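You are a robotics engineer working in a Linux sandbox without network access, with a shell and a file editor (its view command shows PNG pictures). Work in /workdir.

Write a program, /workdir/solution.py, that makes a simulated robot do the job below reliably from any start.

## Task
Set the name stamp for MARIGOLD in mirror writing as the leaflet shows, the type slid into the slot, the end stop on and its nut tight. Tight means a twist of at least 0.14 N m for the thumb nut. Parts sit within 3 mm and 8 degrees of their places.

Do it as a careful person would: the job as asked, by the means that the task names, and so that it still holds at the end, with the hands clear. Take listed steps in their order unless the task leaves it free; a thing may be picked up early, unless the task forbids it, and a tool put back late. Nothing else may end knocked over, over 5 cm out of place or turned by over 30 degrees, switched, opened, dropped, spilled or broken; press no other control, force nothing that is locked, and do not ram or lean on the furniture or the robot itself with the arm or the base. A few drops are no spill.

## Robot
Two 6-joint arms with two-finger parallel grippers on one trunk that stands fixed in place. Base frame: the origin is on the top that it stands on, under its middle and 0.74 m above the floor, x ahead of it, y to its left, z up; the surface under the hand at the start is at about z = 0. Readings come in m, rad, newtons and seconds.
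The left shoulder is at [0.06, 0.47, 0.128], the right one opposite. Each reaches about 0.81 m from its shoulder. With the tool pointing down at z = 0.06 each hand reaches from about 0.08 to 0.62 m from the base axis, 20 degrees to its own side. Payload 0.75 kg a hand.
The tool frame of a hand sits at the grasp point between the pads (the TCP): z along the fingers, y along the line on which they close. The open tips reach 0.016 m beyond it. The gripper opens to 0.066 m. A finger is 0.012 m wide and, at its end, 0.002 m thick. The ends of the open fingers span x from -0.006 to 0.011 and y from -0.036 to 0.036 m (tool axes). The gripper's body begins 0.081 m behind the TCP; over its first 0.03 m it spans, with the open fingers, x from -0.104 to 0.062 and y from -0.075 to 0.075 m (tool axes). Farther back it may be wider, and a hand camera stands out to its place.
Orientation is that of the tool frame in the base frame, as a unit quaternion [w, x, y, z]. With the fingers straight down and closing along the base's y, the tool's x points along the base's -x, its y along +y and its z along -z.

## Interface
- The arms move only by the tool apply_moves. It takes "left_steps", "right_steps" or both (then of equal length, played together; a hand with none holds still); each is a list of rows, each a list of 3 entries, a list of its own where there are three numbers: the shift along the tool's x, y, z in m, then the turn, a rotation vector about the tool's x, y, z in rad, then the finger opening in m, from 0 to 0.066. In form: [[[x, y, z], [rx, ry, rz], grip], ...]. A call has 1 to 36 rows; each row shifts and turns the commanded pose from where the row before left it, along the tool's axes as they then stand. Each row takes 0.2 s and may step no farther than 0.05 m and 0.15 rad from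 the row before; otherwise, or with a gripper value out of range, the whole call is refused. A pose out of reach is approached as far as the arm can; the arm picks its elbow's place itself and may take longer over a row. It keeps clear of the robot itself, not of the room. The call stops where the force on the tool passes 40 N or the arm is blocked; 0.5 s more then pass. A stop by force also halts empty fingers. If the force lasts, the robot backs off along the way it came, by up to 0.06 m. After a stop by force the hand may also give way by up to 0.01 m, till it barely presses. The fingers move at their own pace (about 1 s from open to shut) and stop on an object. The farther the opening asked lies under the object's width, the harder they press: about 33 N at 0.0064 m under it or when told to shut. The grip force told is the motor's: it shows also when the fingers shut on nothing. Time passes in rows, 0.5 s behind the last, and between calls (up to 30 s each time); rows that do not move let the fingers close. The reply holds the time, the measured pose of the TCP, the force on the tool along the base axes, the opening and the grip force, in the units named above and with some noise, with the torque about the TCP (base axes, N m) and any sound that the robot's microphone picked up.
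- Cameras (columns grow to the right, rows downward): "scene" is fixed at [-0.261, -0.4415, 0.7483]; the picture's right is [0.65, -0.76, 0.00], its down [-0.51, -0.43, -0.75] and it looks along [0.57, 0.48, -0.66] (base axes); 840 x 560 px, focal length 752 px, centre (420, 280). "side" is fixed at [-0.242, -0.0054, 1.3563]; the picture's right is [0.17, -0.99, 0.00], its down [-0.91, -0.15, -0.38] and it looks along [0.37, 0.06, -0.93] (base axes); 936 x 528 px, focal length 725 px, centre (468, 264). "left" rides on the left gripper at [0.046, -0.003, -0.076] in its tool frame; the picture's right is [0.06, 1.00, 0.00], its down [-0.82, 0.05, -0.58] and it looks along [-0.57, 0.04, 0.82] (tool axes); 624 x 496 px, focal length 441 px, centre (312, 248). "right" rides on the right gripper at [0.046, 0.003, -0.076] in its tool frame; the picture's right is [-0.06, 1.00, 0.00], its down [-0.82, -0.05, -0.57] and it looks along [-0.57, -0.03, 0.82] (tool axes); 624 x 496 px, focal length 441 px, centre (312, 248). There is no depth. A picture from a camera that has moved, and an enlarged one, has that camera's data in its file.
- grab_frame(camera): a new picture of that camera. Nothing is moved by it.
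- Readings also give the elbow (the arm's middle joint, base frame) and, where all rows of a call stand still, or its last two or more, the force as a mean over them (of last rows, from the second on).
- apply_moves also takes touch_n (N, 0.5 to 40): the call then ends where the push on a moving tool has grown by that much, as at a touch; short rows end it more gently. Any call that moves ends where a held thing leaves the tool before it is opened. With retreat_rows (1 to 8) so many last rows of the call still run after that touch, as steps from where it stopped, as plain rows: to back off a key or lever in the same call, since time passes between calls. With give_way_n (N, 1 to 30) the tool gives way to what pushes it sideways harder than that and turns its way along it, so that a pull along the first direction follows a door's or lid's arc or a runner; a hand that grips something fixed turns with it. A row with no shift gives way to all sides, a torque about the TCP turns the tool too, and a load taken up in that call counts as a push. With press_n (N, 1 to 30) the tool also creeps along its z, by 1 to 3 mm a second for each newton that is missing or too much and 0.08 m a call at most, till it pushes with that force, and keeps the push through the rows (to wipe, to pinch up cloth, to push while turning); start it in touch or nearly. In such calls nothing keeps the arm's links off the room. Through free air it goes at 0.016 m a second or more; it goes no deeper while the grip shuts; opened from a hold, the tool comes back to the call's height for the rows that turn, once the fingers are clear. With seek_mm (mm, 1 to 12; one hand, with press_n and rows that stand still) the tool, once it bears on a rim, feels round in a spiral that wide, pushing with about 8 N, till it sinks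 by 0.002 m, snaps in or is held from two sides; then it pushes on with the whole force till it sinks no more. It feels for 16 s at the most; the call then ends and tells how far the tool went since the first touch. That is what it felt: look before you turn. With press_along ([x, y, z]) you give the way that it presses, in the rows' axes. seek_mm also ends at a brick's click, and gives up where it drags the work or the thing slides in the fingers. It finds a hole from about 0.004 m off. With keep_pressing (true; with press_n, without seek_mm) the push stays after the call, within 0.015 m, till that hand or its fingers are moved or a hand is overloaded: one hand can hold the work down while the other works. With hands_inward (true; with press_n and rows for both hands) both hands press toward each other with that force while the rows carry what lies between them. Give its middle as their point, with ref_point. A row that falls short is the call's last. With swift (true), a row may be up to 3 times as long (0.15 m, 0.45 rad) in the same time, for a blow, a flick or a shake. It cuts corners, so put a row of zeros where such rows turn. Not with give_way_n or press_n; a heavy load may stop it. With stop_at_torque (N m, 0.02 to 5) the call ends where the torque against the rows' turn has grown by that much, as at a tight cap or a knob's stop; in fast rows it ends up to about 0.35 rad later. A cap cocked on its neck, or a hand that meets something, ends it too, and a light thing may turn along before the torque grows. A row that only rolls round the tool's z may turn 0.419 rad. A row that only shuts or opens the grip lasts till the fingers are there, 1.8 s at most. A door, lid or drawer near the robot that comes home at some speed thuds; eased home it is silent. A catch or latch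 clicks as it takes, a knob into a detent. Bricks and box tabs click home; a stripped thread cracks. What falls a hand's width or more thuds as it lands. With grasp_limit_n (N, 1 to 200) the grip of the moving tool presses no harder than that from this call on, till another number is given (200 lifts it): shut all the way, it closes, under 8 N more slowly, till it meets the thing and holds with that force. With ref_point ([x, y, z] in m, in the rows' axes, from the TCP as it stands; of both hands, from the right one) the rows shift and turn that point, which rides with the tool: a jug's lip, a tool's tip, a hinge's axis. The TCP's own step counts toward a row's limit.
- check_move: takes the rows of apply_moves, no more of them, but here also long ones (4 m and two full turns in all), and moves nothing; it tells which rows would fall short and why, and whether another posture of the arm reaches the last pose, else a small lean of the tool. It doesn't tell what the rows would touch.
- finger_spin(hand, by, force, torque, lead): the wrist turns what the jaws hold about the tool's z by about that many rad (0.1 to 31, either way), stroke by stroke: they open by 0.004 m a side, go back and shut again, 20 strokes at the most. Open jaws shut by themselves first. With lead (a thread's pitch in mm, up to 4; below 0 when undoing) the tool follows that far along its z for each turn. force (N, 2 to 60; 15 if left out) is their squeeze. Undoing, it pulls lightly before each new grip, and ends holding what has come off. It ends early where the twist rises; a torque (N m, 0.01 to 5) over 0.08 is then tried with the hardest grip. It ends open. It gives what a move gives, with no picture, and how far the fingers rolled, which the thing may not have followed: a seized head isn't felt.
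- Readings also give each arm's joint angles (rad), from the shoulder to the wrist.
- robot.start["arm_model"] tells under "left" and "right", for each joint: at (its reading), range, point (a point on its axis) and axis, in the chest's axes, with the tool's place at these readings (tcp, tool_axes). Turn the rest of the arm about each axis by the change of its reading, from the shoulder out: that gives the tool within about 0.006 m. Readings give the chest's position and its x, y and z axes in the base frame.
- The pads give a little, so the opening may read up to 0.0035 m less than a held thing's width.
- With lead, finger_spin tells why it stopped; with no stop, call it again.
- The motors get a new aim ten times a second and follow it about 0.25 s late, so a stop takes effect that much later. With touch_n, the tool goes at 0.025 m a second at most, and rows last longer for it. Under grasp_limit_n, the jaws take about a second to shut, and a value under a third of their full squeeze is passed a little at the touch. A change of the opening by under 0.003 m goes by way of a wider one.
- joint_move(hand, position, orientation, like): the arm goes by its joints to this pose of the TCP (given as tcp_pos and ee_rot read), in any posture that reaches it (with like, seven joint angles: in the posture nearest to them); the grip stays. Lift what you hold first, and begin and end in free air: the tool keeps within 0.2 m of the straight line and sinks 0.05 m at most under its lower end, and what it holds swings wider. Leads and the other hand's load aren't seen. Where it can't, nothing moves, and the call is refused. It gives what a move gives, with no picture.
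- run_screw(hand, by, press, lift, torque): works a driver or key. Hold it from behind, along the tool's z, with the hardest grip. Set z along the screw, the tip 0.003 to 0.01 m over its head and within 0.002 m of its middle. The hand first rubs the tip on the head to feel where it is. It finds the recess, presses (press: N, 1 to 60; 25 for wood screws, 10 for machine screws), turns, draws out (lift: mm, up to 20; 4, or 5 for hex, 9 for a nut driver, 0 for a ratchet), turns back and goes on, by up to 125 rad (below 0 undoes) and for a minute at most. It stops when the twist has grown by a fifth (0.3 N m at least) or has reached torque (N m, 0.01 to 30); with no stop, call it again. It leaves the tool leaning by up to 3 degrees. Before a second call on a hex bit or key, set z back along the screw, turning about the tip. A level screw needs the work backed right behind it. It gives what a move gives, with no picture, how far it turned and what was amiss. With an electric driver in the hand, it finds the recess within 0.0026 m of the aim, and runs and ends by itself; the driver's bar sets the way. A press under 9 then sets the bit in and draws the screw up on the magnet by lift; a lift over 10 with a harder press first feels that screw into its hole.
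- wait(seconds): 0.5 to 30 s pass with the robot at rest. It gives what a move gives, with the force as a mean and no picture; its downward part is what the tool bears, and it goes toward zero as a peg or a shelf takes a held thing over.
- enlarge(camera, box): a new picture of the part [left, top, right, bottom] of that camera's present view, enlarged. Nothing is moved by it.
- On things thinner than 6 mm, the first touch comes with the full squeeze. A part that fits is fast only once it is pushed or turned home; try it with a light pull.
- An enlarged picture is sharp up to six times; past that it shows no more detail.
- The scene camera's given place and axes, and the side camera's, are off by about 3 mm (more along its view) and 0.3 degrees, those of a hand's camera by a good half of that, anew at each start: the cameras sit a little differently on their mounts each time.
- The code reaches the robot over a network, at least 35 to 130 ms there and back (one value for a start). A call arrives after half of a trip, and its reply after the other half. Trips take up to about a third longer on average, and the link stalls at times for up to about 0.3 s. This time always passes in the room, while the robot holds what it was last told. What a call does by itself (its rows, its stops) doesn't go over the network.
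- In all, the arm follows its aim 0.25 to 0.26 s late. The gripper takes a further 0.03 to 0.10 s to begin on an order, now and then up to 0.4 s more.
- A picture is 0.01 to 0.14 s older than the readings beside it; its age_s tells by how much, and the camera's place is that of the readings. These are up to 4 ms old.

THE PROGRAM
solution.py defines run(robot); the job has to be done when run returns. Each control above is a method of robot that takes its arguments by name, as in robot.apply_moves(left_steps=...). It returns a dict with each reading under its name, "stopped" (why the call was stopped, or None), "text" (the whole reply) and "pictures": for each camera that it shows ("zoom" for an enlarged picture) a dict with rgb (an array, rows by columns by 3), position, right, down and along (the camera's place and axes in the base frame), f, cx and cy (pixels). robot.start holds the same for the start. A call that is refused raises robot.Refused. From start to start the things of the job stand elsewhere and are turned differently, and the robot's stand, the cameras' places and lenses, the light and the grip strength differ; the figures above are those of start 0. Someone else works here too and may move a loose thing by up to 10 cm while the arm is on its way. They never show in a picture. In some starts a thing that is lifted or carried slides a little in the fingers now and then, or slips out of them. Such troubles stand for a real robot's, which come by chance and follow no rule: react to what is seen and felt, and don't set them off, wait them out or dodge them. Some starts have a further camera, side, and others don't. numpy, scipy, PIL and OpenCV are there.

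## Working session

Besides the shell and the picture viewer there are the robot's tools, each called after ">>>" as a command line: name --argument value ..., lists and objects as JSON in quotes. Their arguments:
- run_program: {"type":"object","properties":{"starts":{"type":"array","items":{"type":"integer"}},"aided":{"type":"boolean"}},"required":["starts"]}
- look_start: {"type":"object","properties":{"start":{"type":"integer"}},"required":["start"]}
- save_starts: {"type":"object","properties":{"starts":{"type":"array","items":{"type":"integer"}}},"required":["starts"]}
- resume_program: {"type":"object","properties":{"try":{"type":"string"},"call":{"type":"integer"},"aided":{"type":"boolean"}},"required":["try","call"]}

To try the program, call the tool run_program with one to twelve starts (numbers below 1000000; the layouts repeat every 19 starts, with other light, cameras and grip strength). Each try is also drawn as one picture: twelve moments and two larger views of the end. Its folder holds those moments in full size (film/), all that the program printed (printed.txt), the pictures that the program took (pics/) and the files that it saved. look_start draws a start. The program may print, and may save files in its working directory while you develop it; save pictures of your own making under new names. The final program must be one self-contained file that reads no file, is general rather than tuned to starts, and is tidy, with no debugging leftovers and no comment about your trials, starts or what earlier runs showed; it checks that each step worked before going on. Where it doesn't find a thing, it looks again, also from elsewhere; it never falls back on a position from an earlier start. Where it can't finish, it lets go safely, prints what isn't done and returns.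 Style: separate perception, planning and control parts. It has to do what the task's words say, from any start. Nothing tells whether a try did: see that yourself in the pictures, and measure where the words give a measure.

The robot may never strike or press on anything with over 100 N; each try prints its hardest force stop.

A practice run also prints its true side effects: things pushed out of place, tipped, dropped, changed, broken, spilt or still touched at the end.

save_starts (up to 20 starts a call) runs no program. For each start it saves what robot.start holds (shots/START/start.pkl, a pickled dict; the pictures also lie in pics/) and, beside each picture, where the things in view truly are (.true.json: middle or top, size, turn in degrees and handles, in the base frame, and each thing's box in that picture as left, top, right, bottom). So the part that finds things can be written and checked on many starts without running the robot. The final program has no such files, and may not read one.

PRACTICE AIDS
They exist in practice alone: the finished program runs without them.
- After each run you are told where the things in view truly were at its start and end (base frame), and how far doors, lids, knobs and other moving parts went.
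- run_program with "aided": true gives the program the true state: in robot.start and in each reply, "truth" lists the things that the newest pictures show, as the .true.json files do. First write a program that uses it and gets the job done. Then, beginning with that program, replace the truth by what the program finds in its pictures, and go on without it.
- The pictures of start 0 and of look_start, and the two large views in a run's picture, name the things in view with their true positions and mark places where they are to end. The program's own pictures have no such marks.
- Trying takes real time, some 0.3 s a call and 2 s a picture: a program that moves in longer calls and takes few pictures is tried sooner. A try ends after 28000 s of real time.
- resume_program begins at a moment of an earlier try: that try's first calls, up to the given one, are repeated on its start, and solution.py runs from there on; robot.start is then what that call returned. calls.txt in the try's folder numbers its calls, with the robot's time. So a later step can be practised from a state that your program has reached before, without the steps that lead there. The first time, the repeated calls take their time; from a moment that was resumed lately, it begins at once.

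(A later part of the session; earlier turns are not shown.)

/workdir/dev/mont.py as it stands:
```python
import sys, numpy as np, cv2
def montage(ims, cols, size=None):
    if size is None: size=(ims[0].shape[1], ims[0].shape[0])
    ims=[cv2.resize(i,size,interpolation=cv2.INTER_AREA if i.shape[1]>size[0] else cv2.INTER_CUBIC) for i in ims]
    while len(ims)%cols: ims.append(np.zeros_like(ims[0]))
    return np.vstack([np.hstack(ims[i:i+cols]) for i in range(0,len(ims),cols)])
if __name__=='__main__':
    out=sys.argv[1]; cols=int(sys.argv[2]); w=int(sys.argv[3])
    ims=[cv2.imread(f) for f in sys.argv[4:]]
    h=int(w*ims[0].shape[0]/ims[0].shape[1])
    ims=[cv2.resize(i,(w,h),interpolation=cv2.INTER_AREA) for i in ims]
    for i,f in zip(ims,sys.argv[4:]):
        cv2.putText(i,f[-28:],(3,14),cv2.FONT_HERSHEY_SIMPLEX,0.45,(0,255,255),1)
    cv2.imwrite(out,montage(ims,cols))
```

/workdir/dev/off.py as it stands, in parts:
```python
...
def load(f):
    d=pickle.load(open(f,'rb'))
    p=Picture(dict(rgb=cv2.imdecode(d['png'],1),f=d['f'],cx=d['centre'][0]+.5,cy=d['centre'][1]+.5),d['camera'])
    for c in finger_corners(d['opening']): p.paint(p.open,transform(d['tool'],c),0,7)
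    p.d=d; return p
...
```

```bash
                self.last_seen = self.arms["left" if things[0].pose[1, 3] > 0 else "right"], things[0].pose
                self.scene.loose.remove(things[0])
            elif self.take(pick):
                return self.arms[pick.side], pick.goal
        raise Unfinished(f"the {shape.name} could not be taken")

    def recover(self):
        """After a mishap: get the hand up and empty."""
        arm = self.working
        if arm is None:
            return
        if arm.load and not arm.holding:
            self.last_seen, arm.load = (arm, arm.tool @ arm.load.seat), None
        if not arm.load and arm.opening > 5 and arm.grip == 0:
            arm.set_grip(arm.opening + RELEASE)
        arm.rise(25)
        if arm.load:
            grasp = Grasp(inverse(arm.load.seat), arm.load.width, False, 0)
            goals = self.planner.ferry_goals(arm.load.shape, fallen=True)
            self.put_down(arm, min(goals, key=lambda goal: goal[1] + self.planner.lowering(arm.side, grasp, goal[0]))[0])


class Stamp(Workshop):
    """The steps of the leaflet."""

    # The twist asked for is 0.14 N m; the reading also holds the wrist's own friction.
    TWIST, LEAST_TWIST = 0.24, 0.19

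    def persist(self, step, *arguments):
        """Repeat a step, clearing up after each mishap, till it tells that it is done."""
        troubled = False
        for _ in range(14):
            try:
                if troubled:
                    self.recover()
                troubled = False
                if step(*arguments):
                    self.failed_picks = []
                    return
            except Mishap:
                troubled = True
        raise Unfinished("it failed again and again")

    def sight(self, arm, others=()):
        """From one picture: how the held thing sits in the hand, and the holder's pose."""
        picture = arm.look()
        held = self.note_load(arm, picture, others)
        return self.holder_in(picture, [held])

    def lower_into(self, arm, place, hover, point, shifts, degrees):
        """Lower the held thing to its place in the holder's frame, a point of it lined up from the hover height on."""
        self.move(arm, self.scene.holder.pose @ raised(place, hover + 20) @ inverse(arm.load.seat))
        for _ in range(4):
            holder = self.sight(arm)
            arm.glide(holder @ raised(place, hover + 1) @ inverse(arm.load.seat), 30, free=True)
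            for _ in range(3):
                holder = self.sight(arm)
                if not arm.settle(holder @ raised(place, hover) @ pose(point), arm.load.seat @ pose(point), shifts, degrees, 5):
                    break
            arm.glide(holder @ raised(place, -2) @ inverse(arm.load.seat), 12)
            holder = self.sight(arm, [Thing(HOLDER, holder)])
            error = difference(inverse(holder) @ arm.tool @ arm.load.seat, place)
            if error[2] < 2.2 and distance(error[3:5], 0) < 4 * DEG:
                return holder
            arm.rise(hover + 12)
        raise Mishap(f"the {arm.load.shape.name} doesn't go down into the holder")

    def note_last(self, arm, picture):
        """Measure where the newest thing in the holder stands; where it isn't there, it counts as lost."""
        thing = self.scene.set[-1]
        holder = self.holder_in(picture)
        expected = holder @ inverse(self.scene.holder.pose) @ thing.pose
        others = [Thing(HOLDER, holder)] + self.scene.set[:-1]
        fit = locate(picture, thing.shape, [expected], 12, belief((8, 1, 1.5), (1, 2, 2), holder), others, 0.5)
        if fit.score < 0.68:
            self.last_seen = arm, self.scene.set.pop().pose
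            raise Mishap(f"the {thing.shape.name} is not seen in the holder")
        thing.pose = self.scene.holder.pose @ inverse(holder) @ fit.pose

    # ---- the type

    def slide(self, arm, home):
        """Slide the held piece, which stands flat in the slot, toward its home; let go and note where it then is."""
        holder = self.sight(arm, [self.scene.holder])
        now = inverse(holder) @ arm.tool @ arm.load.seat
        facing = about_z(np.pi * round(heading(now) / np.pi))
        seat = inverse(arm.tool) @ holder @ upright(*now[:2, 3], heading(now), SLOT_FLOOR)
        end = self.planner.slide_end(arm.side, facing @ inverse(seat), now[0, 3], home - OVERSHOOT)
        inside = max(now[0, 3] - 40, end)
        with suppress(Mishap):
            for along, speed in ((inside, 20), (min(inside, end + 20), 45), (end, 15)):
                arm.glide(holder @ in_slot(along, -1) @ facing @ inverse(seat), speed)
        along = (inverse(holder) @ arm.tool @ seat)[0, 3]
        self.scene.set.append(Thing(arm.load.shape, self.scene.holder.pose @ in_slot(along) @ facing))
        arm.release()
        self.note_last(arm, arm.look())

    def set_type(self, index):
        """Work toward having one piece of the row at home; true once it is."""
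        shape = ROW[index]
        home = SLOT_END + sum(piece.width for piece in ROW[:index]) + shape.width / 2
        if len(self.scene.set) == index:
            goals = [(about_z(turn), 0) for turn in np.arange(0, 6, shape.symmetry)]
            arm, goal = self.fetch(shape, range(-35, 36, 5), goals, partial(self.planner.entering, shape=shape, home=home))
            self.lower_into(arm, in_slot(ENTRY) @ goal, 8.5, (0, 0, 0), (3, 0.8, 2.5), (1.5, 2, 1.5))
            arm.slacken()
            arm.set_grip(arm.opening + 5)
            arm.set_grip(0)
            self.slide(arm, home)
        thing = self.scene.set[index]
        place = inverse(self.scene.holder.pose) @ thing.pose
        if place[0, 3] < home + 1.6:
            return True
        sliding = partial(self.planner.sliding, shape=shape, start=place[0, 3], home=home)
        pick = self.planner.best_pick([thing], range(-35, 36, 5), [(about_z(heading(place)), 0)], sliding, self.failed_picks)
        if pick is None:
            raise Unfinished(f"the {shape.name} can't be reached in the slot")
        self.failed_picks.append(pick)
        arm = self.arms[pick.side]
        self.move(arm, backed(thing.pose @ pick.grasp.hold), pick.grasp.width + 16)
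        self.note_last(arm, arm.look())
        if self.grip(arm, thing, pick.grasp, self.scene.fixed[:-1]):
            self.scene.set.pop()
            self.slide(arm, home)
        return False

    # ---- the end stop and its nut

    def put_stop(self):
        place = in_slot(STUD - STOP_HOLE)

        def setting(side, grasp, goal):
            hole_in_view = grasp.hold[0, 0] < 0
            cost = self.planner.lowering(side, grasp, self.scene.holder.pose @ goal, self.scene.fixed)
            return cost if hole_in_view and not grasp.crosswise else np.inf

        arm, _ = self.fetch(STOP, range(-20, 21, 5), [(place, 0)], setting)
        self.lower_into(arm, place, STUD_TOP - SLOT_FLOOR + 3, (STOP_HOLE, 0, 0), (0.6, 0.6, 2.2), (1.5, 1.5, 0.8))
        self.scene.set.append(Thing(STOP, self.scene.holder.pose @ place))
        arm.release()
        self.note_last(arm, arm.look())
        return True

    def start_nut(self):
        """Set the nut on the stud and give it its first turn; true where a light pull then shows that it holds."""
        strokes = {side: self.planner.stroke(side) for side in SIDES}
        arm, _ = self.fetch(NUT, [0], [(np.eye(4), 0)], lambda side, *_: 5.7 - strokes[side][1] if strokes[side][1] > 2 else np.inf)
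        posture, turn = strokes[arm.side]
        yaw = heading(inverse(self.scene.holder.pose) @ arm.linkage.tool(posture) @ arm.load.seat)
        place = upright(STUD, 0, yaw, STUD_TOP)
        for _ in range(3):
            holder = self.lower_into(arm, place, 4, (0, 0, 0), (0.5, 0.5, 2.2), (1.5, 1.5, 8))
            arm.glide(holder @ raised(place, -4) @ inverse(arm.load.seat), 12)
            arm.roll(turn - abs(arm.aim[5] - posture[5]), 0.3)
            before = arm.tool
            arm.glide(raised(before, 6), 15)
            if (arm.tool - before)[2, 3] < 2.5:
                arm.glide(before, 15)
                self.scene.set.append(Thing(NUT, self.scene.holder.pose @ place))
                arm.release()
                return True
            arm.rise(10)
        raise Mishap("the nut doesn't take the thread")

    def regrip_nut(self, arm, posture):
        """Open the fingers, roll the wrist back and shut them on the nut again; returns how high the nut stands."""
        nut = self.scene.set[-1]
        arm.set_grip(2 * NUT_RADIUS + 12)
        arm.roll((posture[5] - arm.aim[5]) * arm.linkage.signs[5])
        for _ in range(3):
            picture = arm.look()
            holder = self.holder_in(picture)
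            height = nut.pose[2, 3]
            guesses = [holder @ pose((STUD, 0, height - step)) for step in (0, 1.5)]
            fit = locate(picture, NUT, guesses, 3, belief((0.7, 0.7, 2), (0.5, 0.5, 1)), [Thing(HOLDER, holder)], 0.4)
            if fit.score < 0.65:
                self.last_seen = arm, self.scene.set.pop().pose
                raise Mishap("the nut is not seen on the stud")
            nut.pose = self.scene.holder.pose @ inverse(holder) @ fit.pose
            tips = pose((0, 0, FINGERTIP[2]))
            goal = pose(fit.pose[:3, 3] + (0, 0, 5.5)) @ pointing(heading(arm.tool) + np.pi, 0)
            if distance(goal[:3, 3], (arm.tool @ tips)[:3, 3]) > 9:
                arm.glide(backed(goal, FINGERTIP[2]), 25)
                continue
            arm.settle(goal, tips, (1, 1.2, 2.6), (1.5, 1.5, 30), 6)
            break
        arm.set_grip(0)
        if abs(arm.opening - 2 * NUT_RADIUS + 1) > 2.5:
            raise Mishap("the fingers miss the nut")
        return nut.pose[2, 3]

    def twist_home(self, arm):
        """Turn on in small steps; true where the nut bears the twist asked for."""
        twists = []
        while len(twists) < 16 and (len(twists) < 2 or np.mean(twists[-2:]) < self.TWIST):
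            arm.roll(0.04)
            twists.append(arm.twist)
        return np.mean(twists[-2:]) >= self.TWIST or np.mean(twists[-4:]) >= self.LEAST_TWIST

    def tighten_nut(self):
        """Run the nut down, stroke by stroke, and twist it tight."""
        if self.scene.set[-1].shape is not NUT:
            self.start_nut()
        arm = self.working
        posture, turn = self.planner.stroke(arm.side)
        seated = False
        for _ in range(int(90 / turn)):
            height = self.regrip_nut(arm, posture)
            if seated and self.twist_home(arm):
                arm.set_grip(arm.opening + RELEASE)
                arm.rise(LIFT)
                if height > SLOT_FLOOR + STOP_PLATE + 3.5:
                    raise Unfinished("the nut jams above the end stop")
                return True
            try:
                seated = False
                arm.roll(turn - abs(arm.aim[5] - posture[5]), 0.3, stop_at_torque=0.12)
            except Mishap:
                seated = True
        raise Unfinished("the nut doesn't get tight")

    def leave(self):
        """Put down whatever is still held and take both hands away."""
        for _ in range(3):
            with suppress(Mishap):
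                if self.working and (self.working.load or self.working.grip == 0):
                    self.recover()
                if self.working:
                    self.park(self.working)
                return


def run(robot):
    stamp = Stamp(robot)
    steps = [("finding the parts", stamp.prepare)]
    steps += [(f"setting the {shape.name}", partial(stamp.persist, stamp.set_type, index)) for index, shape in enumerate(ROW)]
    steps += [("putting on the end stop", partial(stamp.persist, stamp.put_stop)),
              ("tightening the nut", partial(stamp.persist, stamp.tighten_nut))]
    for index, (_, step) in enumerate(steps):
        try:
            step()
        except (Unfinished, Mishap) as trouble:
            print(f"Stopped, as {trouble}. Not done: {', '.join(name for name, _ in steps[index:])}.")
            break
    else:
        print("The stamp is set for MARIGOLD, the end stop is on and its nut is tight.")
    stamp.leave()
EOF
python3 - <<'EOF'
def sub(path, old, new):
    s=open(path).read(); assert s.count(old)==1, (path, old); open(path,'w').write(s.replace(old,new))
B='/workdir/src/b_perception.py'; Z='/workdir/src/z_debug.py'
sub(B,'''    def backdrop_at(self, y):''','''    def move_holder(self, place):
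        """Take a better estimate of the holder's pose; what is set in it goes along."""
        change = place @ inverse(self.holder.pose)
        for thing in self.fixed:
            thing.pose = change @ thing.pose

    def backdrop_at(self, y):''')
sub(B,'''        return self.pose[2, 2] > 0.95''','''        return self.pose[2, 2] > 0.97''')
sub(Z,'''(DBG['verbose'] or r > 1) and log(f"      settle from {d6(DBG['e0'])} n={DBG['calls'] - DBG['c0']} left {r:.1f}"))''','''(DBG['verbose'] and r or r > 4) and log(f"      settle by {sys._getframe(2).f_code.co_name} from {d6(DBG['e0'])} n={r} to {d6(difference(a[0], s.tool @ a[1]))}"))''')
sub(Z,'''lambda s, r, arm, h, home: log(''','''lambda s, r, arm, home: log(''')
sub(Z,'''wrap(Arm, 'play')''','''wrap(Arm, 'send')
wrap(Arm, 'roll', None, lambda s, r, a, *_, **k: a > 0 and log(f"      roll {a:.2f} twist {s.twist:.2f} op {s.opening:.1f} grip", s.link.readings[s.side + '_gripper_force']))
wrap(Stamp, 'regrip_nut', None, lambda s, r, arm, p: log(f"    nut at {r:.1f} tips", transform(inverse(s.scene.set[-1].pose) @ arm.tool, (0, 0, 15.5))))
wrap(Stamp, 'leave', lambda s: checkpoint(s, 'end'))''')
sub(Z,'''('<listcomp>', 'find_things', 'note_holder', 'note_load')''','''('<listcomp>', 'find_things', 'note_holder', 'note_load', 'is_gone')''')
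EOF
echo "DBG['verbose'] = True" > src/x0.py; ./build.sh src/z_debug.py src/x0.py && cat > tmp/q2.py <<'EOF'
import sys; sys.path.insert(0,'/workdir/dev')
from off import *
job=job_from('/workdir/runs/009_start3','end',3)
sc=job.scene; pl=job.planner
for s in SIDES: print(pl.stroke(s))
def show(p): 
    if p is None: return None
    a=p.thing.pose@p.grasp.hold; b=p.goal@p.grasp.hold
    return p.side,p.grasp.crosswise,'tilt in',round(np.degrees(np.arccos(-a[2,2]))),'out',round(np.degrees(np.arccos(-b[2,2]))),'goal up',round(np.degrees(np.arccos(p.goal[2,2]))),'cost',round(p.cost,1),p.opening
sc.loose=[t for t in sc.loose if t.shape is not NUT]
t=[t for t in sc.loose if t.shape is BLANK][0]
print(show(pl.best_pick([t],range(-45,46,5),pl.ferry_goals(BLANK,[t]),pl.lowering)))
sc.loose=[]
for shape in (TYPE['I'],TYPE['M'],BLANK,STOP,NUT):
    for i,r in enumerate(shape.rests[1:]):
        t=Thing(shape,upright(200,30,.4)@shape.grounded(r)); sc.loose=[t]; t0=time.time()
        print(shape.name,i+1,show(pl.best_pick([t],range(-175,181,5),pl.ferry_goals(shape,[t],True),pl.lowering)),round(time.time()-t0,1),flush=True)
EOF
python3 tmp/q2.py
```

```text
(None, 0.0)
(array([ 0.9,  0.5,  1.5,  0.1,  1.2, -2.9]), np.float64(5.7))
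('left', True, 'tilt in', 5, 'out', 5, 'goal up', 0, 'cost', np.float64(5.6), 20.0)
letter I 1 ('left', False, 'tilt in', 25, 'out', 53, 'goal up', 12, 'cost', np.float64(4.4), 41.66) 2.0
letter I 2 ('right', False, 'tilt in', 30, 'out', 48, 'goal up', 12, 'cost', np.float64(4.7), 41.66) 2.5
letter I 3 ('right', True, 'tilt in', 32, 'out', 58, 'goal up', 12, 'cost', np.float64(5.7), 35.0) 2.2
letter I 4 ('left', True, 'tilt in', 2, 'out', 2, 'goal up', 102, 'cost', np.float64(12.3), 35.0) 0.9
letter I 5 ('right', True, 'tilt in', 25, 'out', 53, 'goal up', 102, 'cost', np.float64(14.9), 35.0) 4.7
letter M 1 ('left', False, 'tilt in', 25, 'out', 53, 'goal up', 12, 'cost', np.float64(4.7), 41.66) 4.1
letter M 2 ('right', False, 'tilt in', 30, 'out', 48, 'goal up', 12, 'cost', np.float64(4.5), 41.66) 3.8
letter M 3 ('right', True, 'tilt in', 32, 'out', 58, 'goal up', 12, 'cost', np.float64(5.4), 45.0) 1.2
letter M 4 ('left', True, 'tilt in', 2, 'out', 2, 'goal up', 102, 'cost', np.float64(12.3), 45.0) 0.6
letter M 5 ('right', True, 'tilt in', 25, 'out', 53, 'goal up', 102, 'cost', np.float64(14.6), 45.0) 2.3
blank 1 ('left', False, 'tilt in', 25, 'out', 53, 'goal up', 12, 'cost', np.float64(4.4), 41.66) 2.0
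blank 2 ('right', False, 'tilt in', 30, 'out', 48, 'goal up', 12, 'cost', np.float64(4.7), 41.66) 2.7
blank 3 ('right', True, 'tilt in', 35, 'out', 58, 'goal up', 12, 'cost', np.float64(5.6), 36.0) 1.9
blank 4 ('left', True, 'tilt in', 0, 'out', 0, 'goal up', 105, 'cost', np.float64(12.3), 36.0) 0.8
blank 5 ('right', True, 'tilt in', 20, 'out', 55, 'goal up', 105, 'cost', np.float64(14.5), 36.0) 4.2
end stop 1 ('right', True, 'tilt in', 35, 'out', 55, 'goal up', 0, 'cost', np.float64(3.9), 38.9) 1.1
end stop 2 ('left', True, 'tilt in', 30, 'out', 48, 'goal up', 12, 'cost', np.float64(4.9), 38.9) 0.6
end stop 3 ('right', False, 'tilt in', 20, 'out', 58, 'goal up', 12, 'cost', np.float64(4.9), 49.8) 3.1
end stop 4 ('right', False, 'tilt in', 45, 'out', 48, 'goal up', 102, 'cost', np.float64(22.2), 36.8) 1.9
thumb nut 1 ('left', False, 'tilt in', 35, 'out', 43, 'goal up', 12, 'cost', np.float64(4.9), 43.7) 2.6
thumb nut 2 ('left', False, 'tilt in', 25, 'out', 53, 'goal up', 102, 'cost', np.float64(16.8), 43.7) 6.6
```

```bash
cd /workdir && python3 - <<'EOF'
import json
for s in range(19):
    d=json.load(open(f'shots/{s}/pics/000_scene.true.json')); d=d if isinstance(d,list) else d['things']
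    h=[x for x in d if x['name']=='type holder'][0]
    print(s,{k:v for k,v in h.items() if k not in('box','size','name')}, [ (x['name'][:7],[v for k,v in x.items() if 'mid' in k or 'top' in k]) for x in d if x['name'] in('pattern card','leaflet')])
EOF
```

```text
0 {'centre': [0.335, 0.02, 0.021], 'yaw': -90.0, 'tilt': 0, 'foot_top_z': [0.01, 0.032]} []
Traceback (most recent call last):
  File "<stdin>", line 4, in <module>
IndexError: list index out of range
```

```bash
cd /workdir && python3 - <<'EOF'
import json,glob
for s in range(19):
    h=None
    for f in glob.glob(f'shots/{s}/pics/*.true.json'):
        d=json.load(open(f)); d=d if isinstance(d,list) else d['things']
        for x in d:
            if x['name']=='type holder': h=x
    print(s,h and h['centre'], len(glob.glob(f'shots/{s}/pics/*.true.json')))
EOF
```

```text
0 [0.335, 0.02, 0.021] 4
1 None 4
2 [0.335, 0.07, 0.021] 4
3 [0.335, 0.02, 0.021] 4
4 None 4
5 None 4
6 [0.335, 0.02, 0.021] 4
7 [0.285, 0.02, 0.021] 4
8 [0.335, 0.02, 0.021] 4
9 None 4
10 [0.335, 0.02, 0.021] 4
11 [0.285, 0.07, 0.021] 4
12 [0.335, -0.03, 0.021] 4
13 [0.335, 0.12, 0.021] 4
14 None 4
15 [0.335, 0.02, 0.021] 4
16 [0.335, -0.03, 0.021] 4
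17 [0.335, 0.02, 0.021] 4
18 [0.335, 0.02, 0.021] 4
```

>>> run_program --starts '[0,1,7,11,12,13]'

```text
start 0: the program ran to its end; ended at 748 s after 427 calls; force stops 0; side effects: none; picture: runs/015_start0/film.png
truly, at the start (base frame, m): blank spacer middle [0.176, -0.006, 0.011], turned -104.0 degrees; letter d type middle [0.152, -0.106, 0.013], turned -126.0 degrees; letter l type middle [0.251, 0.119, 0.013], turned -24.0 degrees; letter o type middle [0.259, -0.099, 0.013], turned 166.0 degrees; letter g type middle [0.136, 0.27, 0.013], turned -177.0 degrees; letter i type middle [0.231, -0.293, 0.013], turned 77.0 degrees; letter r type middle [0.49, 0.054, 0.013], turned -137.0 degrees; letter a type middle [0.225, 0.007, 0.013], turned -72.0 degrees; letter m type middle [0.262, 0.169, 0.013], turned 163.0 degrees; blank spacer middle [0.232, -0.196, 0.011], turned -49.0 degrees; end stop middle [0.106, 0.061, 0.01], turned 135.0 degrees; thumb nut middle [0.184, 0.145, 0.007], turned 27.0 degrees; letter n type middle [0.39, -0.24, 0.013], turned -94.0 degrees; type holder middle [0.335, 0.02, 0.021], turned -90.0 degrees; letter e type middle [0.39, 0.28, 0.013], turned -87.0 degrees; knurled nut middle [0.43, -0.45, 0.005], turned -90.0 degrees
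truly, at the end (base frame, m): blank spacer middle [0.334, 0.124, 0.031], turned -90.0 degrees; letter d type middle [0.334, 0.11, 0.033], turned -90.0 degrees; letter l type middle [0.334, 0.094, 0.033], turned -90.0 degrees; letter o type middle [0.335, 0.078, 0.033], turned 90.0 degrees; letter g type middle [0.335, 0.06, 0.033], turned -90.0 degrees; letter i type middle [0.335, 0.045, 0.033], turned 90.0 degrees; letter r type middle [0.335, 0.032, 0.033], turned -90.0 degrees; letter a type middle [0.335, 0.015, 0.033], turned -90.0 degrees; letter m type middle [0.335, -0.005, 0.033], turned -90.0 degrees; blank spacer middle [0.335, -0.021, 0.031], turned 90.0 degrees; end stop middle [0.158, 0.043, 0.004], turned 92.0 degrees; thumb nut middle [0.184, 0.145, 0.007], turned 27.0 degrees; buckle middle [0.225, -0.448, 0.016], turned -90.0 degrees; letter e type middle [0.39, 0.28, 0.013], turned -87.0 degrees; leaflet middle [0.526, 0.329, 0.133], turned -91.0 degrees; knurled nut middle [0.43, -0.45, 0.005], turned -90.0 degrees
Stopped, as the end stop was not found. Not done: putting on the end stop, tightening the nut.

start 1: the program ran to its end; ended at 937 s after 633 calls; force stops 0; side effects: none; picture: runs/015_start1/film.png
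truly, at the start (base frame, m): blank spacer middle [0.075, 0.187, 0.011], turned 60.0 degrees; letter d type middle [0.078, 0.037, 0.013], turned 163.0 degrees; letter l type middle [0.154, 0.028, 0.013], turned 112.0 degrees; letter o type middle [0.151, -0.046, 0.013], turned 22.0 degrees; letter g type middle [0.293, 0.329, 0.013], turned 17.0 degrees; letter i type middle [0.181, -0.188, 0.013], turned 77.0 degrees; letter r type middle [0.165, 0.17, 0.013], turned -124.0 degrees; letter a type middle [0.359, 0.034, 0.013], turned 41.0 degrees; letter m type middle [0.137, 0.118, 0.013], turned -132.0 degrees; blank spacer middle [0.215, 0.032, 0.011], turned -24.0 degrees; end stop middle [0.362, -0.082, 0.01], turned -126.0 degrees; thumb nut middle [0.218, 0.302, 0.007], turned -7.0 degrees; pattern card middle [0.504, -0.5, 0.076], turned -90.0 degrees; knurled nut middle [0.38, -0.47, 0.005], turned -90.0 degrees; knurled nut middle [0.38, -0.4, 0.005], turned -90.0 degrees; collar strap middle [0.295, -0.652, 0.022], turned -90.0 degrees
truly, at the end (base frame, m): blank spacer middle [0.285, 0.029, 0.031], turned -90.0 degrees; letter d type middle [0.285, 0.16, 0.033], turned -90.0 degrees; letter l type middle [0.285, 0.144, 0.033], turned -90.0 degrees; letter o type middle [0.285, 0.128, 0.033], turned -90.0 degrees; letter g type middle [0.285, 0.109, 0.033], turned -90.0 degrees; letter i type middle [0.285, 0.095, 0.033], turned 90.0 degrees; letter r type middle [0.285, 0.082, 0.033], turned -90.0 degrees; letter a type middle [0.285, 0.065, 0.033], turned -90.0 degrees; letter m type middle [0.285, 0.045, 0.033], turned -90.0 degrees; blank spacer middle [0.284, 0.174, 0.031], turned 90.0 degrees; end stop middle [0.285, -0.012, 0.029], turned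 -90.0 degrees; thumb nut middle [0.285, -0.033, 0.032], turned 72.0 degrees; letter e type middle [0.34, 0.33, 0.013], turned -87.0 degrees; knurled nut middle [0.38, -0.4, 0.005], turned -90.0 degrees; leaflet middle [0.503, 0.418, 0.133], turned -84.0 degrees; knurled nut middle [0.38, -0.47, 0.005], turned -90.0 degrees
The stamp is set for MARIGOLD, the end stop is on and its nut is tight.

start 7: the program ran to its end; ended at 1072 s after 654 calls; force stops 5, the hardest at 56 N; side effects: none; picture: runs/015_start7/film.png
truly, at the start (base frame, m): blank spacer middle [0.201, 0.205, 0.011], turned -160.0 degrees; letter d type middle [0.381, -0.024, 0.013], turned -140.0 degrees; letter l type middle [0.141, 0.087, 0.013], turned -77.0 degrees; letter o type middle [0.203, -0.075, 0.013], turned 150.0 degrees; letter g type middle [0.376, 0.055, 0.013], turned -154.0 degrees; letter i type middle [0.084, 0.113, 0.013], turned -69.0 degrees; letter r type middle [0.196, 0.039, 0.013], turned 16.0 degrees; letter a type middle [0.239, -0.251, 0.013], turned -58.0 degrees; letter m type middle [0.143, 0.022, 0.013], turned -104.0 degrees; blank spacer middle [0.381, -0.142, 0.011], turned 156.0 degrees; end stop middle [0.151, -0.187, 0.01], turned 16.0 degrees; thumb nut middle [0.369, -0.1, 0.007], turned -68.0 degrees; letter n type middle [0.34, -0.24, 0.013], turned -94.0 degrees; pattern card middle [0.484, -0.13, 0.076], turned -90.0 degrees; type holder middle [0.285, 0.02, 0.021], turned -90.0 degrees; letter e type middle [0.34, 0.28, 0.013], turned -87.0 degrees
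truly, at the end (base frame, m): blank spacer middle [0.285, 0.124, 0.031], turned 90.0 degrees; letter d type middle [0.285, 0.109, 0.033], turned -90.0 degrees; letter l type middle [0.285, 0.094, 0.033], turned -90.0 degrees; letter o type middle [0.285, 0.077, 0.033], turned -90.0 degrees; letter g type middle [0.285, 0.059, 0.033], turned -90.0 degrees; letter i type middle [0.285, 0.045, 0.033], turned -90.0 degrees; letter r type middle [0.285, 0.031, 0.033], turned -90.0 degrees; letter a type middle [0.285, 0.014, 0.033], turned -90.0 degrees; letter m type middle [0.285, -0.005, 0.033], turned -90.0 degrees; blank spacer middle [0.285, -0.022, 0.031], turned -90.0 degrees; end stop middle [0.285, -0.063, 0.03], turned -90.0 degrees; thumb nut middle [0.285, -0.083, 0.038], turned 27.0 degrees; leaflet middle [0.498, 0.304, 0.133], turned -92.0 degrees; letter e type middle [0.34, 0.28, 0.013], turned -87.0 degrees; knurled nut middle [0.38, -0.45, 0.005], turned -90.0 degrees; letter n type middle [0.34, -0.24, 0.013], turned -94.0 degrees
Stopped, as the thumb nut was not found. Not done: tightening the nut.

start 11: the program ran to its end; ended at 715 s after 433 calls; force stops 0; side effects: none; picture: runs/015_start11/film.png
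truly, at the start (base frame, m): blank spacer middle [0.157, 0.174, 0.011], turned 128.0 degrees; letter d type middle [0.154, 0.014, 0.013], turned 92.0 degrees; letter l type middle [0.081, 0.167, 0.013], turned 106.0 degrees; letter o type middle [0.091, -0.036, 0.013], turned -54.0 degrees; letter g type middle [0.154, 0.057, 0.013], turned 73.0 degrees; letter i type middle [0.352, -0.111, 0.013], turned -132.0 degrees; letter r type middle [0.227, 0.318, 0.013], turned -61.0 degrees; letter a type middle [0.21, -0.202, 0.013], turned 93.0 degrees; letter m type middle [0.208, 0.263, 0.013], turned -168.0 degrees; blank spacer middle [0.165, -0.078, 0.011], turned 113.0 degrees; end stop middle [0.369, 0.032, 0.01], turned -69.0 degrees; thumb nut middle [0.213, 0.092, 0.007], turned -160.0 degrees; type holder middle [0.285, 0.07, 0.021], turned -90.0 degrees; pattern card middle [0.497, -0.073, 0.076], turned -97.0 degrees; letter n type middle [0.34, -0.19, 0.013], turned -94.0 degrees; letter e type middle [0.34, 0.33, 0.013], turned -87.0 degrees
truly, at the end (base frame, m): blank spacer middle [0.284, 0.029, 0.031], turned 90.0 degrees; letter d type middle [0.284, 0.16, 0.033], turned -90.0 degrees; letter l type middle [0.284, 0.144, 0.033], turned -90.0 degrees; letter o type middle [0.284, 0.128, 0.033], turned 90.0 degrees; letter g type middle [0.284, 0.11, 0.033], turned -90.0 degrees; letter i type middle [0.285, 0.095, 0.033], turned 90.0 degrees; letter r type middle [0.284, 0.082, 0.033], turned -90.0 degrees; letter a type middle [0.285, 0.065, 0.033], turned -90.0 degrees; letter m type middle [0.284, 0.045, 0.033], turned -90.0 degrees; blank spacer middle [0.284, 0.174, 0.031], turned -90.0 degrees; end stop middle [0.369, 0.032, 0.01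], turned -69.0 degrees; thumb nut middle [0.213, 0.092, 0.007], turned -160.0 degrees; letter e type middle [0.34, 0.33, 0.013], turned -87.0 degrees; leaflet middle [0.497, 0.41, 0.133], turned -88.0 degrees; knurled nut middle [0.38, -0.4, 0.005], turned -90.0 degrees; knurled nut middle [0.38, -0.47, 0.005], turned -90.0 degrees
Stopped, as the blank was not found. Not done: setting the blank, putting on the end stop, tightening the nut.

start 12: the program ran to its end; ended at 830 s after 495 calls; force stops 0; side effects: none; picture: runs/015_start12/film.png
truly, at the start (base frame, m): blank spacer middle [0.294, 0.233, 0.011], turned 86.0 degrees; letter d type middle [0.253, -0.067, 0.013], turned 127.0 degrees; letter l type middle [0.14, 0.199, 0.013], turned -35.0 degrees; letter o type middle [0.252, 0.084, 0.013], turned 58.0 degrees; letter g type middle [0.216, 0.181, 0.013], turned -130.0 degrees; letter i type middle [0.274, -0.119, 0.013], turned 84.0 degrees; letter r type middle [0.416, -0.07, 0.013], turned -164.0 degrees; letter a type middle [0.303, -0.184, 0.013], turned -18.0 degrees; letter m type middle [0.238, 0.013, 0.013], turned -125.0 degrees; blank spacer middle [0.119, -0.14, 0.011], turned -116.0 degrees; end stop middle [0.353, 0.144, 0.01], turned 169.0 degrees; thumb nut middle [0.228, -0.143, 0.007], turned -19.0 degrees; type holder middle [0.335, -0.03, 0.021], turned -90.0 degrees; pattern card middle [0.516, -0.173, 0.076], turned -91.0 degrees; letter e type middle [0.39, 0.23, 0.013], turned -87.0 degrees; letter n type middle [0.39, -0.29, 0.013], turned -94.0 degrees
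truly, at the end (base frame, m): blank spacer middle [0.336, -0.071, 0.031], turned -90.0 degrees; letter d type middle [0.336, 0.06, 0.033], turned -90.0 degrees; letter l type middle [0.336, 0.044, 0.033], turned -90.0 degrees; letter o type middle [0.336, 0.028, 0.033], turned 90.0 degrees; letter g type middle [0.336, 0.01, 0.033], turned -90.0 degrees; letter i type middle [0.335, -0.005, 0.033], turned -90.0 degrees; letter r type middle [0.336, -0.018, 0.033], turned -90.0 degrees; letter a type middle [0.336, -0.035, 0.033], turned -90.0 degrees; letter m type middle [0.336, -0.055, 0.033], turned -90.0 degrees; blank spacer middle [0.336, 0.074, 0.031], turned 90.0 degrees; end stop middle [0.353, 0.144, 0.01], turned 169.0 degrees; thumb nut middle [0.228, -0.143, 0.007], turned -19.0 degrees; letter n type middle [0.39, -0.29, 0.013], turned -94.0 degrees; buckle middle [0.225, -0.498, 0.016], turned -90.0 degrees; letter e type middle [0.39, 0.23, 0.013], turned -87.0 degrees; knurled nut middle [0.43, -0.5, 0.005], turned -90.0 degrees
Stopped, as the blank was not found. Not done: setting the blank, putting on the end stop, tightening the nut.

start 13: the program ran to its end; ended at 747 s after 437 calls; force stops 0; side effects: none; picture: runs/015_start13/film.png
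truly, at the start (base frame, m): blank spacer middle [0.207, 0.119, 0.011], turned -106.0 degrees; letter d type middle [0.128, 0.003, 0.013], turned 133.0 degrees; letter l type middle [0.349, 0.436, 0.013], turned -72.0 degrees; letter o type middle [0.236, -0.153, 0.013], turned -130.0 degrees; letter g type middle [0.347, 0.338, 0.013], turned 44.0 degrees; letter i type middle [0.312, -0.084, 0.013], turned 129.0 degrees; letter r type middle [0.017, 0.222, 0.013], turned 113.0 degrees; letter a type middle [0.096, -0.047, 0.013], turned -22.0 degrees; letter m type middle [0.424, 0.193, 0.013], turned -88.0 degrees; blank spacer middle [0.34, -0.187, 0.011], turned -152.0 degrees; end stop middle [0.224, 0.355, 0.01], turned 21.0 degrees; thumb nut middle [0.162, 0.121, 0.007], turned 83.0 degrees; letter n type middle [0.39, -0.14, 0.013], turned -94.0 degrees; type holder middle [0.335, 0.12, 0.021], turned -90.0 degrees; pattern card middle [0.56, -0.043, 0.076], turned -73.0 degrees; letter e type middle [0.39, 0.38, 0.013], turned -87.0 degrees
truly, at the end (base frame, m): blank spacer middle [0.334, 0.224, 0.031], turned 90.0 degrees; letter d type middle [0.334, 0.21, 0.033], turned -90.0 degrees; letter l type middle [0.335, 0.194, 0.033], turned -90.0 degrees; letter o type middle [0.335, 0.178, 0.033], turned -90.0 degrees; letter g type middle [0.335, 0.16, 0.033], turned -90.0 degrees; letter i type middle [0.335, 0.145, 0.033], turned -90.0 degrees; letter r type middle [0.335, 0.132, 0.033], turned -91.0 degrees; letter a type middle [0.335, 0.115, 0.033], turned -91.0 degrees; letter m type middle [0.335, 0.095, 0.033], turned -91.0 degrees; blank spacer middle [0.335, 0.078, 0.031], turned 90.0 degrees; end stop middle [0.224, 0.355, 0.01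], turned 21.0 degrees; thumb nut middle [0.162, 0.121, 0.007], turned 83.0 degrees; letter e type middle [0.39, 0.38, 0.013], turned -87.0 degrees; buckle middle [0.225, -0.348, 0.016], turned -90.0 degrees; lead ring middle [0.225, -0.412, 0.016], turned -90.0 degrees; parts rest middle [0.225, -0.43, 0.007], turned -90.0 degrees
Stopped, as the blank was not found. Not done: setting the blank, putting on the end stop, tightening the nut.
```

```bash
cd /workdir; for s in 11 12 13; do echo == $s; grep -n "STEP set_type 9" -A42 runs/015_start$s/log.txt | cut -c1-190 | grep -v "holder_in\|glide by" | head -30; done
```

```text
== 11
322:[349] STEP set_type 9
323-[351]   holder p127 left sc 0.93 seen 0.20 [ 0.5 -1.3  0.6] [-0.4 -1.   0. ]
324-[351]   inspect left [210.9 263.5] p127
325-[353]   inspect left [210.9 263.5] p128
326-[356]   holder p129 left sc 0.98 seen 0.26 [-0.  -0.1 -0.2] [-0.  -0.3  0. ]
327-[356]   inspect left [210.9 263.5] p129
328-[356]   take blank at [ 96.3 133.4   0. ] 132 left tilt -5 x [-1.  0.]  open 42 cost 0.3 goal [0. 0.]
329-[358]       take p130 blank 0.86 1.00 [ 0.5 -0.1  0.2] [ 0.1 -0.1 -1.5]
331-[360]       grip p131 blank 0.85 1.00 [ 0.1 -0.2  0.1] [ 0.1 -0.2  0.1]
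333-[362]       grip p132 blank 0.85 1.00 [0.2 0.4 0.1] [-0.   0.1  0. ]
334-[364]       settle by grip from [-0.3  2.9 -0.8] [ 0.2  0.3 -0.5] n=2 to [-0.7 -1.1  1.2] [-0.7  0.5 -0. ]
335-[366]       load p133 0.97 0.24 [-4.2  0.   2.6] [ 0.1 -4.8 -0.1] op 16.7
337-[370]       load p134 0.98 0.25 [-1.3  0.   1.8] [-0.1 -0.2  0.1] op 16.7
340-[372]       load p135 0.97 0.25 [-0.2  0.   0.5] [ 0.   0.2 -0. ] op 16.7
342-[374]       settle by lower_into from [-1.6 -0.2  0.6] [ 0.2 -0.3 -0.7] n=2 to [ 0.8 -0.1  0.9] [-0.1 -0.3 -0.1]
343-[375]       load p136 0.85 0.33 [ 3.5 -1.5 -2.8] [ 0.   5.8 -0.2] op 16.7
345-[380]       settle by lower_into from [-1.   3.1 -1.7] [ 5.7 -0.3 -0.2] n=5 to [-0.5 -2.1  0.2] [3.9 0.3 0.1]
346-[381]       load p137 0.79 0.35 [ 0.3 -0.8 -0.9] [ 0.  -0.7  0. ] op 16.7
348-[386]       settle by lower_into from [-1.  -1.7 -1. ] [3.1 0.5 0.1] n=5 to [ 0.7 -1.8  0.1] [ 2.7  0.3 -0.1]
350-[388]       load p138 0.96 0.33 [ 0.3  1.4 -0.9] [-0.  -1.1 -0.1] op 16.7
352-[388]     lowered [ 2.6 -0.1  0.2] [0.  0.9 0.6]
353-[392]       load p139 0.93 0.37 [0.1 0.2 2.7] [-0.3 -0.5  0.4] op 17.0
360-[399]       note_last p140 blank 0.00 0.00 [-0.2 13.1  0.3] [ 0.7  0.9 -0.1]
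361-[399] MISHAP in slide the blank is not seen in the holder
362-[399]   RECOVER
364-[402]   holder p141 left sc 0.94 seen 0.76 [-0.2  0.1 -0. ] [ 0.3 -0.5 -0.1]
== 12
344:[403] STEP set_type 9
345-[405]   holder p134 right sc 0.93 seen 0.71 [-0.5  0.3  2. ] [-0.1  0.4  0. ]
346-[405]   inspect right [239.2  13.1] p134
347-[407]   holder p135 right sc 0.96 seen 0.28 [-0.1 -0.5  2. ] [-0.1  0.5 -0.1]
348-[407]   inspect right [239.2  13.1] p135
349-[409]   holder p136 right sc 0.97 seen 0.23 [ 0.1 -0.   1.5] [ 0.4  0.5 -0. ]
350-[409]   inspect right [239.2  13.1] p136
351-[413]   holder p137 left sc 0.90 seen 0.26 [-1.5 -0.2 -1.2] [ 0.   1.  -0.1]
352-[413]   inspect left [430  90] p137
353-[415]   inspect left [380 270] p138
354-[415]   take blank at [293.5 233.6   0. ] 86 left tilt 0 x [-1.  0.]  open 42 cost 0.0 goal [190.   0.]
355-[417]       take p139 blank 0.84 1.00 [0.7 0.4 0.1] [ 0.4 -0.   0.3]
357-[419]       grip p140 blank 0.82 1.00 [ 0.1 -0.1  0.7] [-0.2 -0.  -0.2]
359-[421]       grip p141 blank 0.86 1.00 [ 0.1  0.4 -0.4] [-0.1 -0.1 -0. ]
360-[422]       settle by grip from [-2.1 -0.7 -0. ] [-0.2 -0.4  0.2] n=1 to [ 0.7 -1.3  1.4] [-0.2 -0.9 -0.1]
361-[424]       load p142 0.89 0.65 [-1.5  0.6 -0.7] [  1.2 -19.9  -0.1] op 16.9
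363-[425]   put down [190.   0.   0.] -90
364-[427]       load p143 0.80 0.58 [-0.  -0.2 -0.1] [ 1.  -0.5  0.5] op 16.9
368-[432]   take blank at [190.   0.   0.] -90 right tilt 5 x [-1.  0.]  open 42 cost 0.3 goal [0. 0.]
369-[435]       take p144 blank 0.90 1.00 [-0.7  2.5  0.4] [ 0.2  0.  -0. ]
371-[437]       grip p145 blank 0.89 1.00 [0.5 0.6 0.6] [ 0.3 -0.1 -0.1]
373-[439]       grip p146 blank 0.85 1.00 [-0.1 -0.7 -0.9] [-0.1 -0.1  0.2]
374-[441]       load p147 0.79 0.55 [-0.4 -0.9 -0.3] [-0.1 -1.5  1.9] op 16.9
376-[444]       load p148 0.87 0.56 [0.2 0.  0.4] [ 0.2  0.9 -1.6] op 16.9
379-[446]       load p149 0.87 0.57 [-0.  -0.1  0.2] [0.3 0.3 0.1] op 16.9
381-[447]       settle by lower_into from [ 1.3 -0.1  2.6] [-0.4 -0.4  0.2] n=1 to [-0.3 -1.4  1. ] [-0.7  0.   0.4]
382-[448]       load p150 0.88 0.56 [-0.1  0.1  0.2] [-0.3 -0.  -0.1] op 16.9
385-[450]       load p151 0.90 0.47 [0.2 0.  0.1] [-0.1  0.6 -0.1] op 16.9
== 13
320:[363] STEP set_type 9
321-[363]   take blank at [ 340.9 -185.9    0. ] 28 right tilt 10 x [-1.  0.]  open 42 cost 0.4 goal [0. 0.]
322-[366]       take p125 blank 0.87 1.00 [ 0.1  0.7 -0. ] [ 0.1 -0.1  0.3]
324-[368]       grip p126 blank 0.85 1.00 [ 0.1  0.3 -0.4] [ 0.  -0.1  0. ]
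326-[370]       grip p127 blank 0.82 1.00 [-0.1 -0.6 -0.2] [-0.1  0.1  0. ]
327-[372]       load p128 0.78 0.44 [-6.6  4.8  1.3] [  0.7 -14.2  -0.4] op 16.7
329-[375]       load p129 0.81 0.63 [ 5.1 -3.3  0.9] [-0.8  2.   0.3] op 16.7
332-[377]       load p130 0.82 0.63 [ 0.3  0.3 -0.7] [-0.4  0.  -0. ] op 16.7
334-[380]       settle by lower_into from [ 1.1  0.2 -0.9] [-0.   0.   0.3] n=3 to [ 0.4 -0.9 -0.9] [-0.1  0.2 -0.1]
335-[381]       load p131 0.84 0.62 [-0.  -0.3  0.2] [-0.5  0.1 -0.4] op 16.7
337-[383]       settle by lower_into from [ 1.  -1.2 -1.2] [-0.3  0.8 -0.3] n=2 to [-0.6 -0.4 -1.2] [-0.3  0.8 -0.1]
338-[384]       load p132 0.94 0.38 [ 1.2 -1.5 -2.6] [ 0.4 11.5 -0.2] op 16.7
340-[389]       settle by lower_into from [ 1.3 -0.5 -3.7] [-11.7   0.4  -0.4] n=5 to [-0.8  4.3 -1.7] [-9.1  1.6 -0. ]
342-[391]       load p133 0.95 0.30 [ 0.2 -0.3  0.7] [-0.   1.3  0.1] op 16.7
344-[391]     lowered [-0.5  0.  -0.1] [ 0.3  1.7 -0.3]
345-[395]       load p134 0.98 0.20 [-0.8 -0.1  0.1] [ 0.1 -0.5 -0.2] op 16.7
352-[402]       note_last p135 blank 0.00 0.00 [-0.1 12.7 -1.5] [ 4.5  0.  -0.1]
353-[402] MISHAP in slide the blank is not seen in the holder
354-[402]   RECOVER
356-[405]   holder p136 right sc 0.89 seen 0.80 [-0.4  0.8  0.5] [ 0.1 -0.1  0.1]
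357-[405]   inspect right [333.6  79.9] p136
358-[407]   holder p137 right sc 0.96 seen 0.92 [-0.2 -0.6 -0.8] [-0.2 -0.5  0.1]
359-[407]   inspect right [333.6  79.9] p137
360-[409]   holder p138 right sc 0.98 seen 0.77 [-0.9  0.8  0.1] [-0.4 -0.3  0.1]
361-[409]   inspect right [333.6  79.9] p138
362-[413]   holder p139 left sc 0.89 seen 0.43 [-0.2  0.2  1.1] [ 0.  -0.3 -0.1]
```

```bash
cd /workdir && for s in 0 1 7 11 12 13; do echo == $s; grep "MISHAP\|STOPPED\|FAILED\|put down\|TEXT\|prepared\|not seen" runs/015_start$s/log.txt | cut -c1-200; done
```

```text
== 0
[61] prepared 14 things A D E G I L M N O R blank blank end stop thumb nut [334.   16.7 -90.3]
[368] STOPPED apply_moves stopped in row 15 (right hand): the held thing left the tool; the commanded pose is now the measured one
[369] MISHAP in send stopped in row 15 (right hand): the held thing left the tool; the commanded pose is now the measured one
[393]   take FAILED
== 1
[61] prepared 14 things A D E G I L M N O R blank blank end stop thumb nut [294.2  71.7 -89.8]
[120] MISHAP in lower_into the blank doesn't go down into the holder
[121]   put down [ 210. -100.    0.] 90
[169] MISHAP in lower_into the blank doesn't go down into the holder
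[170]   put down [210. -20.   0.] 90
[485]   put down [170.   0.   0.] -90
[616] STOPPED apply_moves stopped in row 15 (left hand): the torque grew by the amount asked; the commanded pose is now the measured one
[617] MISHAP in send stopped in row 15 (left hand): the torque grew by the amount asked; the commanded pose is now the measured one
== 7
[61] prepared 14 things A D E G I L M N O R blank blank end stop thumb nut [282.5  18.2 -89.9]
[146] STOPPED apply_moves stopped in row 13 (left hand): the force on the tool passed its limit at 40 N (the readings are from after the stop); the commanded pose is now the measured one
[147] MISHAP in send stopped in row 13 (left hand): the force on the tool passed its limit at 40 N (the readings are from after the stop); the commanded pose is now the measured one
[187] STOPPED apply_moves stopped in row 13 (left hand): the force on the tool passed its limit at 40 N (the readings are from after the stop); the commanded pose is now the measured one
[188] MISHAP in send stopped in row 13 (left hand): the force on the tool passed its limit at 40 N (the readings are from after the stop); the commanded pose is now the measured one
[233] STOPPED apply_moves stopped in row 13 (left hand): the force on the tool passed its limit at 40 N (the readings are from after the stop); the commanded pose is now the measured one
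[234] MISHAP in send stopped in row 13 (left hand): the force on the tool passed its limit at 40 N (the readings are from after the stop); the commanded pose is now the measured one
[379] STOPPED apply_moves stopped in row 14 (left hand): the force on the tool passed its limit at 40 N (the readings are from after the stop); the commanded pose is now the measured one
[380] MISHAP in send stopped in row 14 (left hand): the force on the tool passed its limit at 40 N (the readings are from after the stop); the commanded pose is now the measured one
[434]   take FAILED
[619] STOPPED apply_moves stopped in row 10 (right hand): the force on the tool passed its limit at 56 N (the readings are from after the stop); the commanded pose is now the measured one
[620] MISHAP in send stopped in row 10 (right hand): the force on the tool passed its limit at 56 N (the readings are from after the stop); the commanded pose is now the measured one
== 11
[61] prepared 14 things A D E G I L M N O R blank blank end stop thumb nut [287.7  71.7 -89.9]
[65]   take FAILED
[399] MISHAP in slide the blank is not seen in the holder
== 12
[61] prepared 13 things A D E G I L M N O R blank end stop thumb nut [336.4 -28.9 -89.6]
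[264]   put down [170.   0.   0.] -90
[337]   put down [170.   0.   0.] -90
[425]   put down [190.   0.   0.] -90
[461] MISHAP in slide the blank is not seen in the holder
== 13
[61] prepared 14 things A D E G I L M N O R blank blank end stop thumb nut [333.4 121.1 -89.7]
[131]   put down [190.   0.   0.] -90
[402] MISHAP in slide the blank is not seen in the holder
```

```bash
cd /workdir && python3 dev/mont.py tmp/a.png 3 624 runs/015_start11/p{133,136,140}.jpg runs/015_start13/p{127,128,129,132,135}.jpg runs/015_start12/p142.jpg
```

```text
(no output)
```

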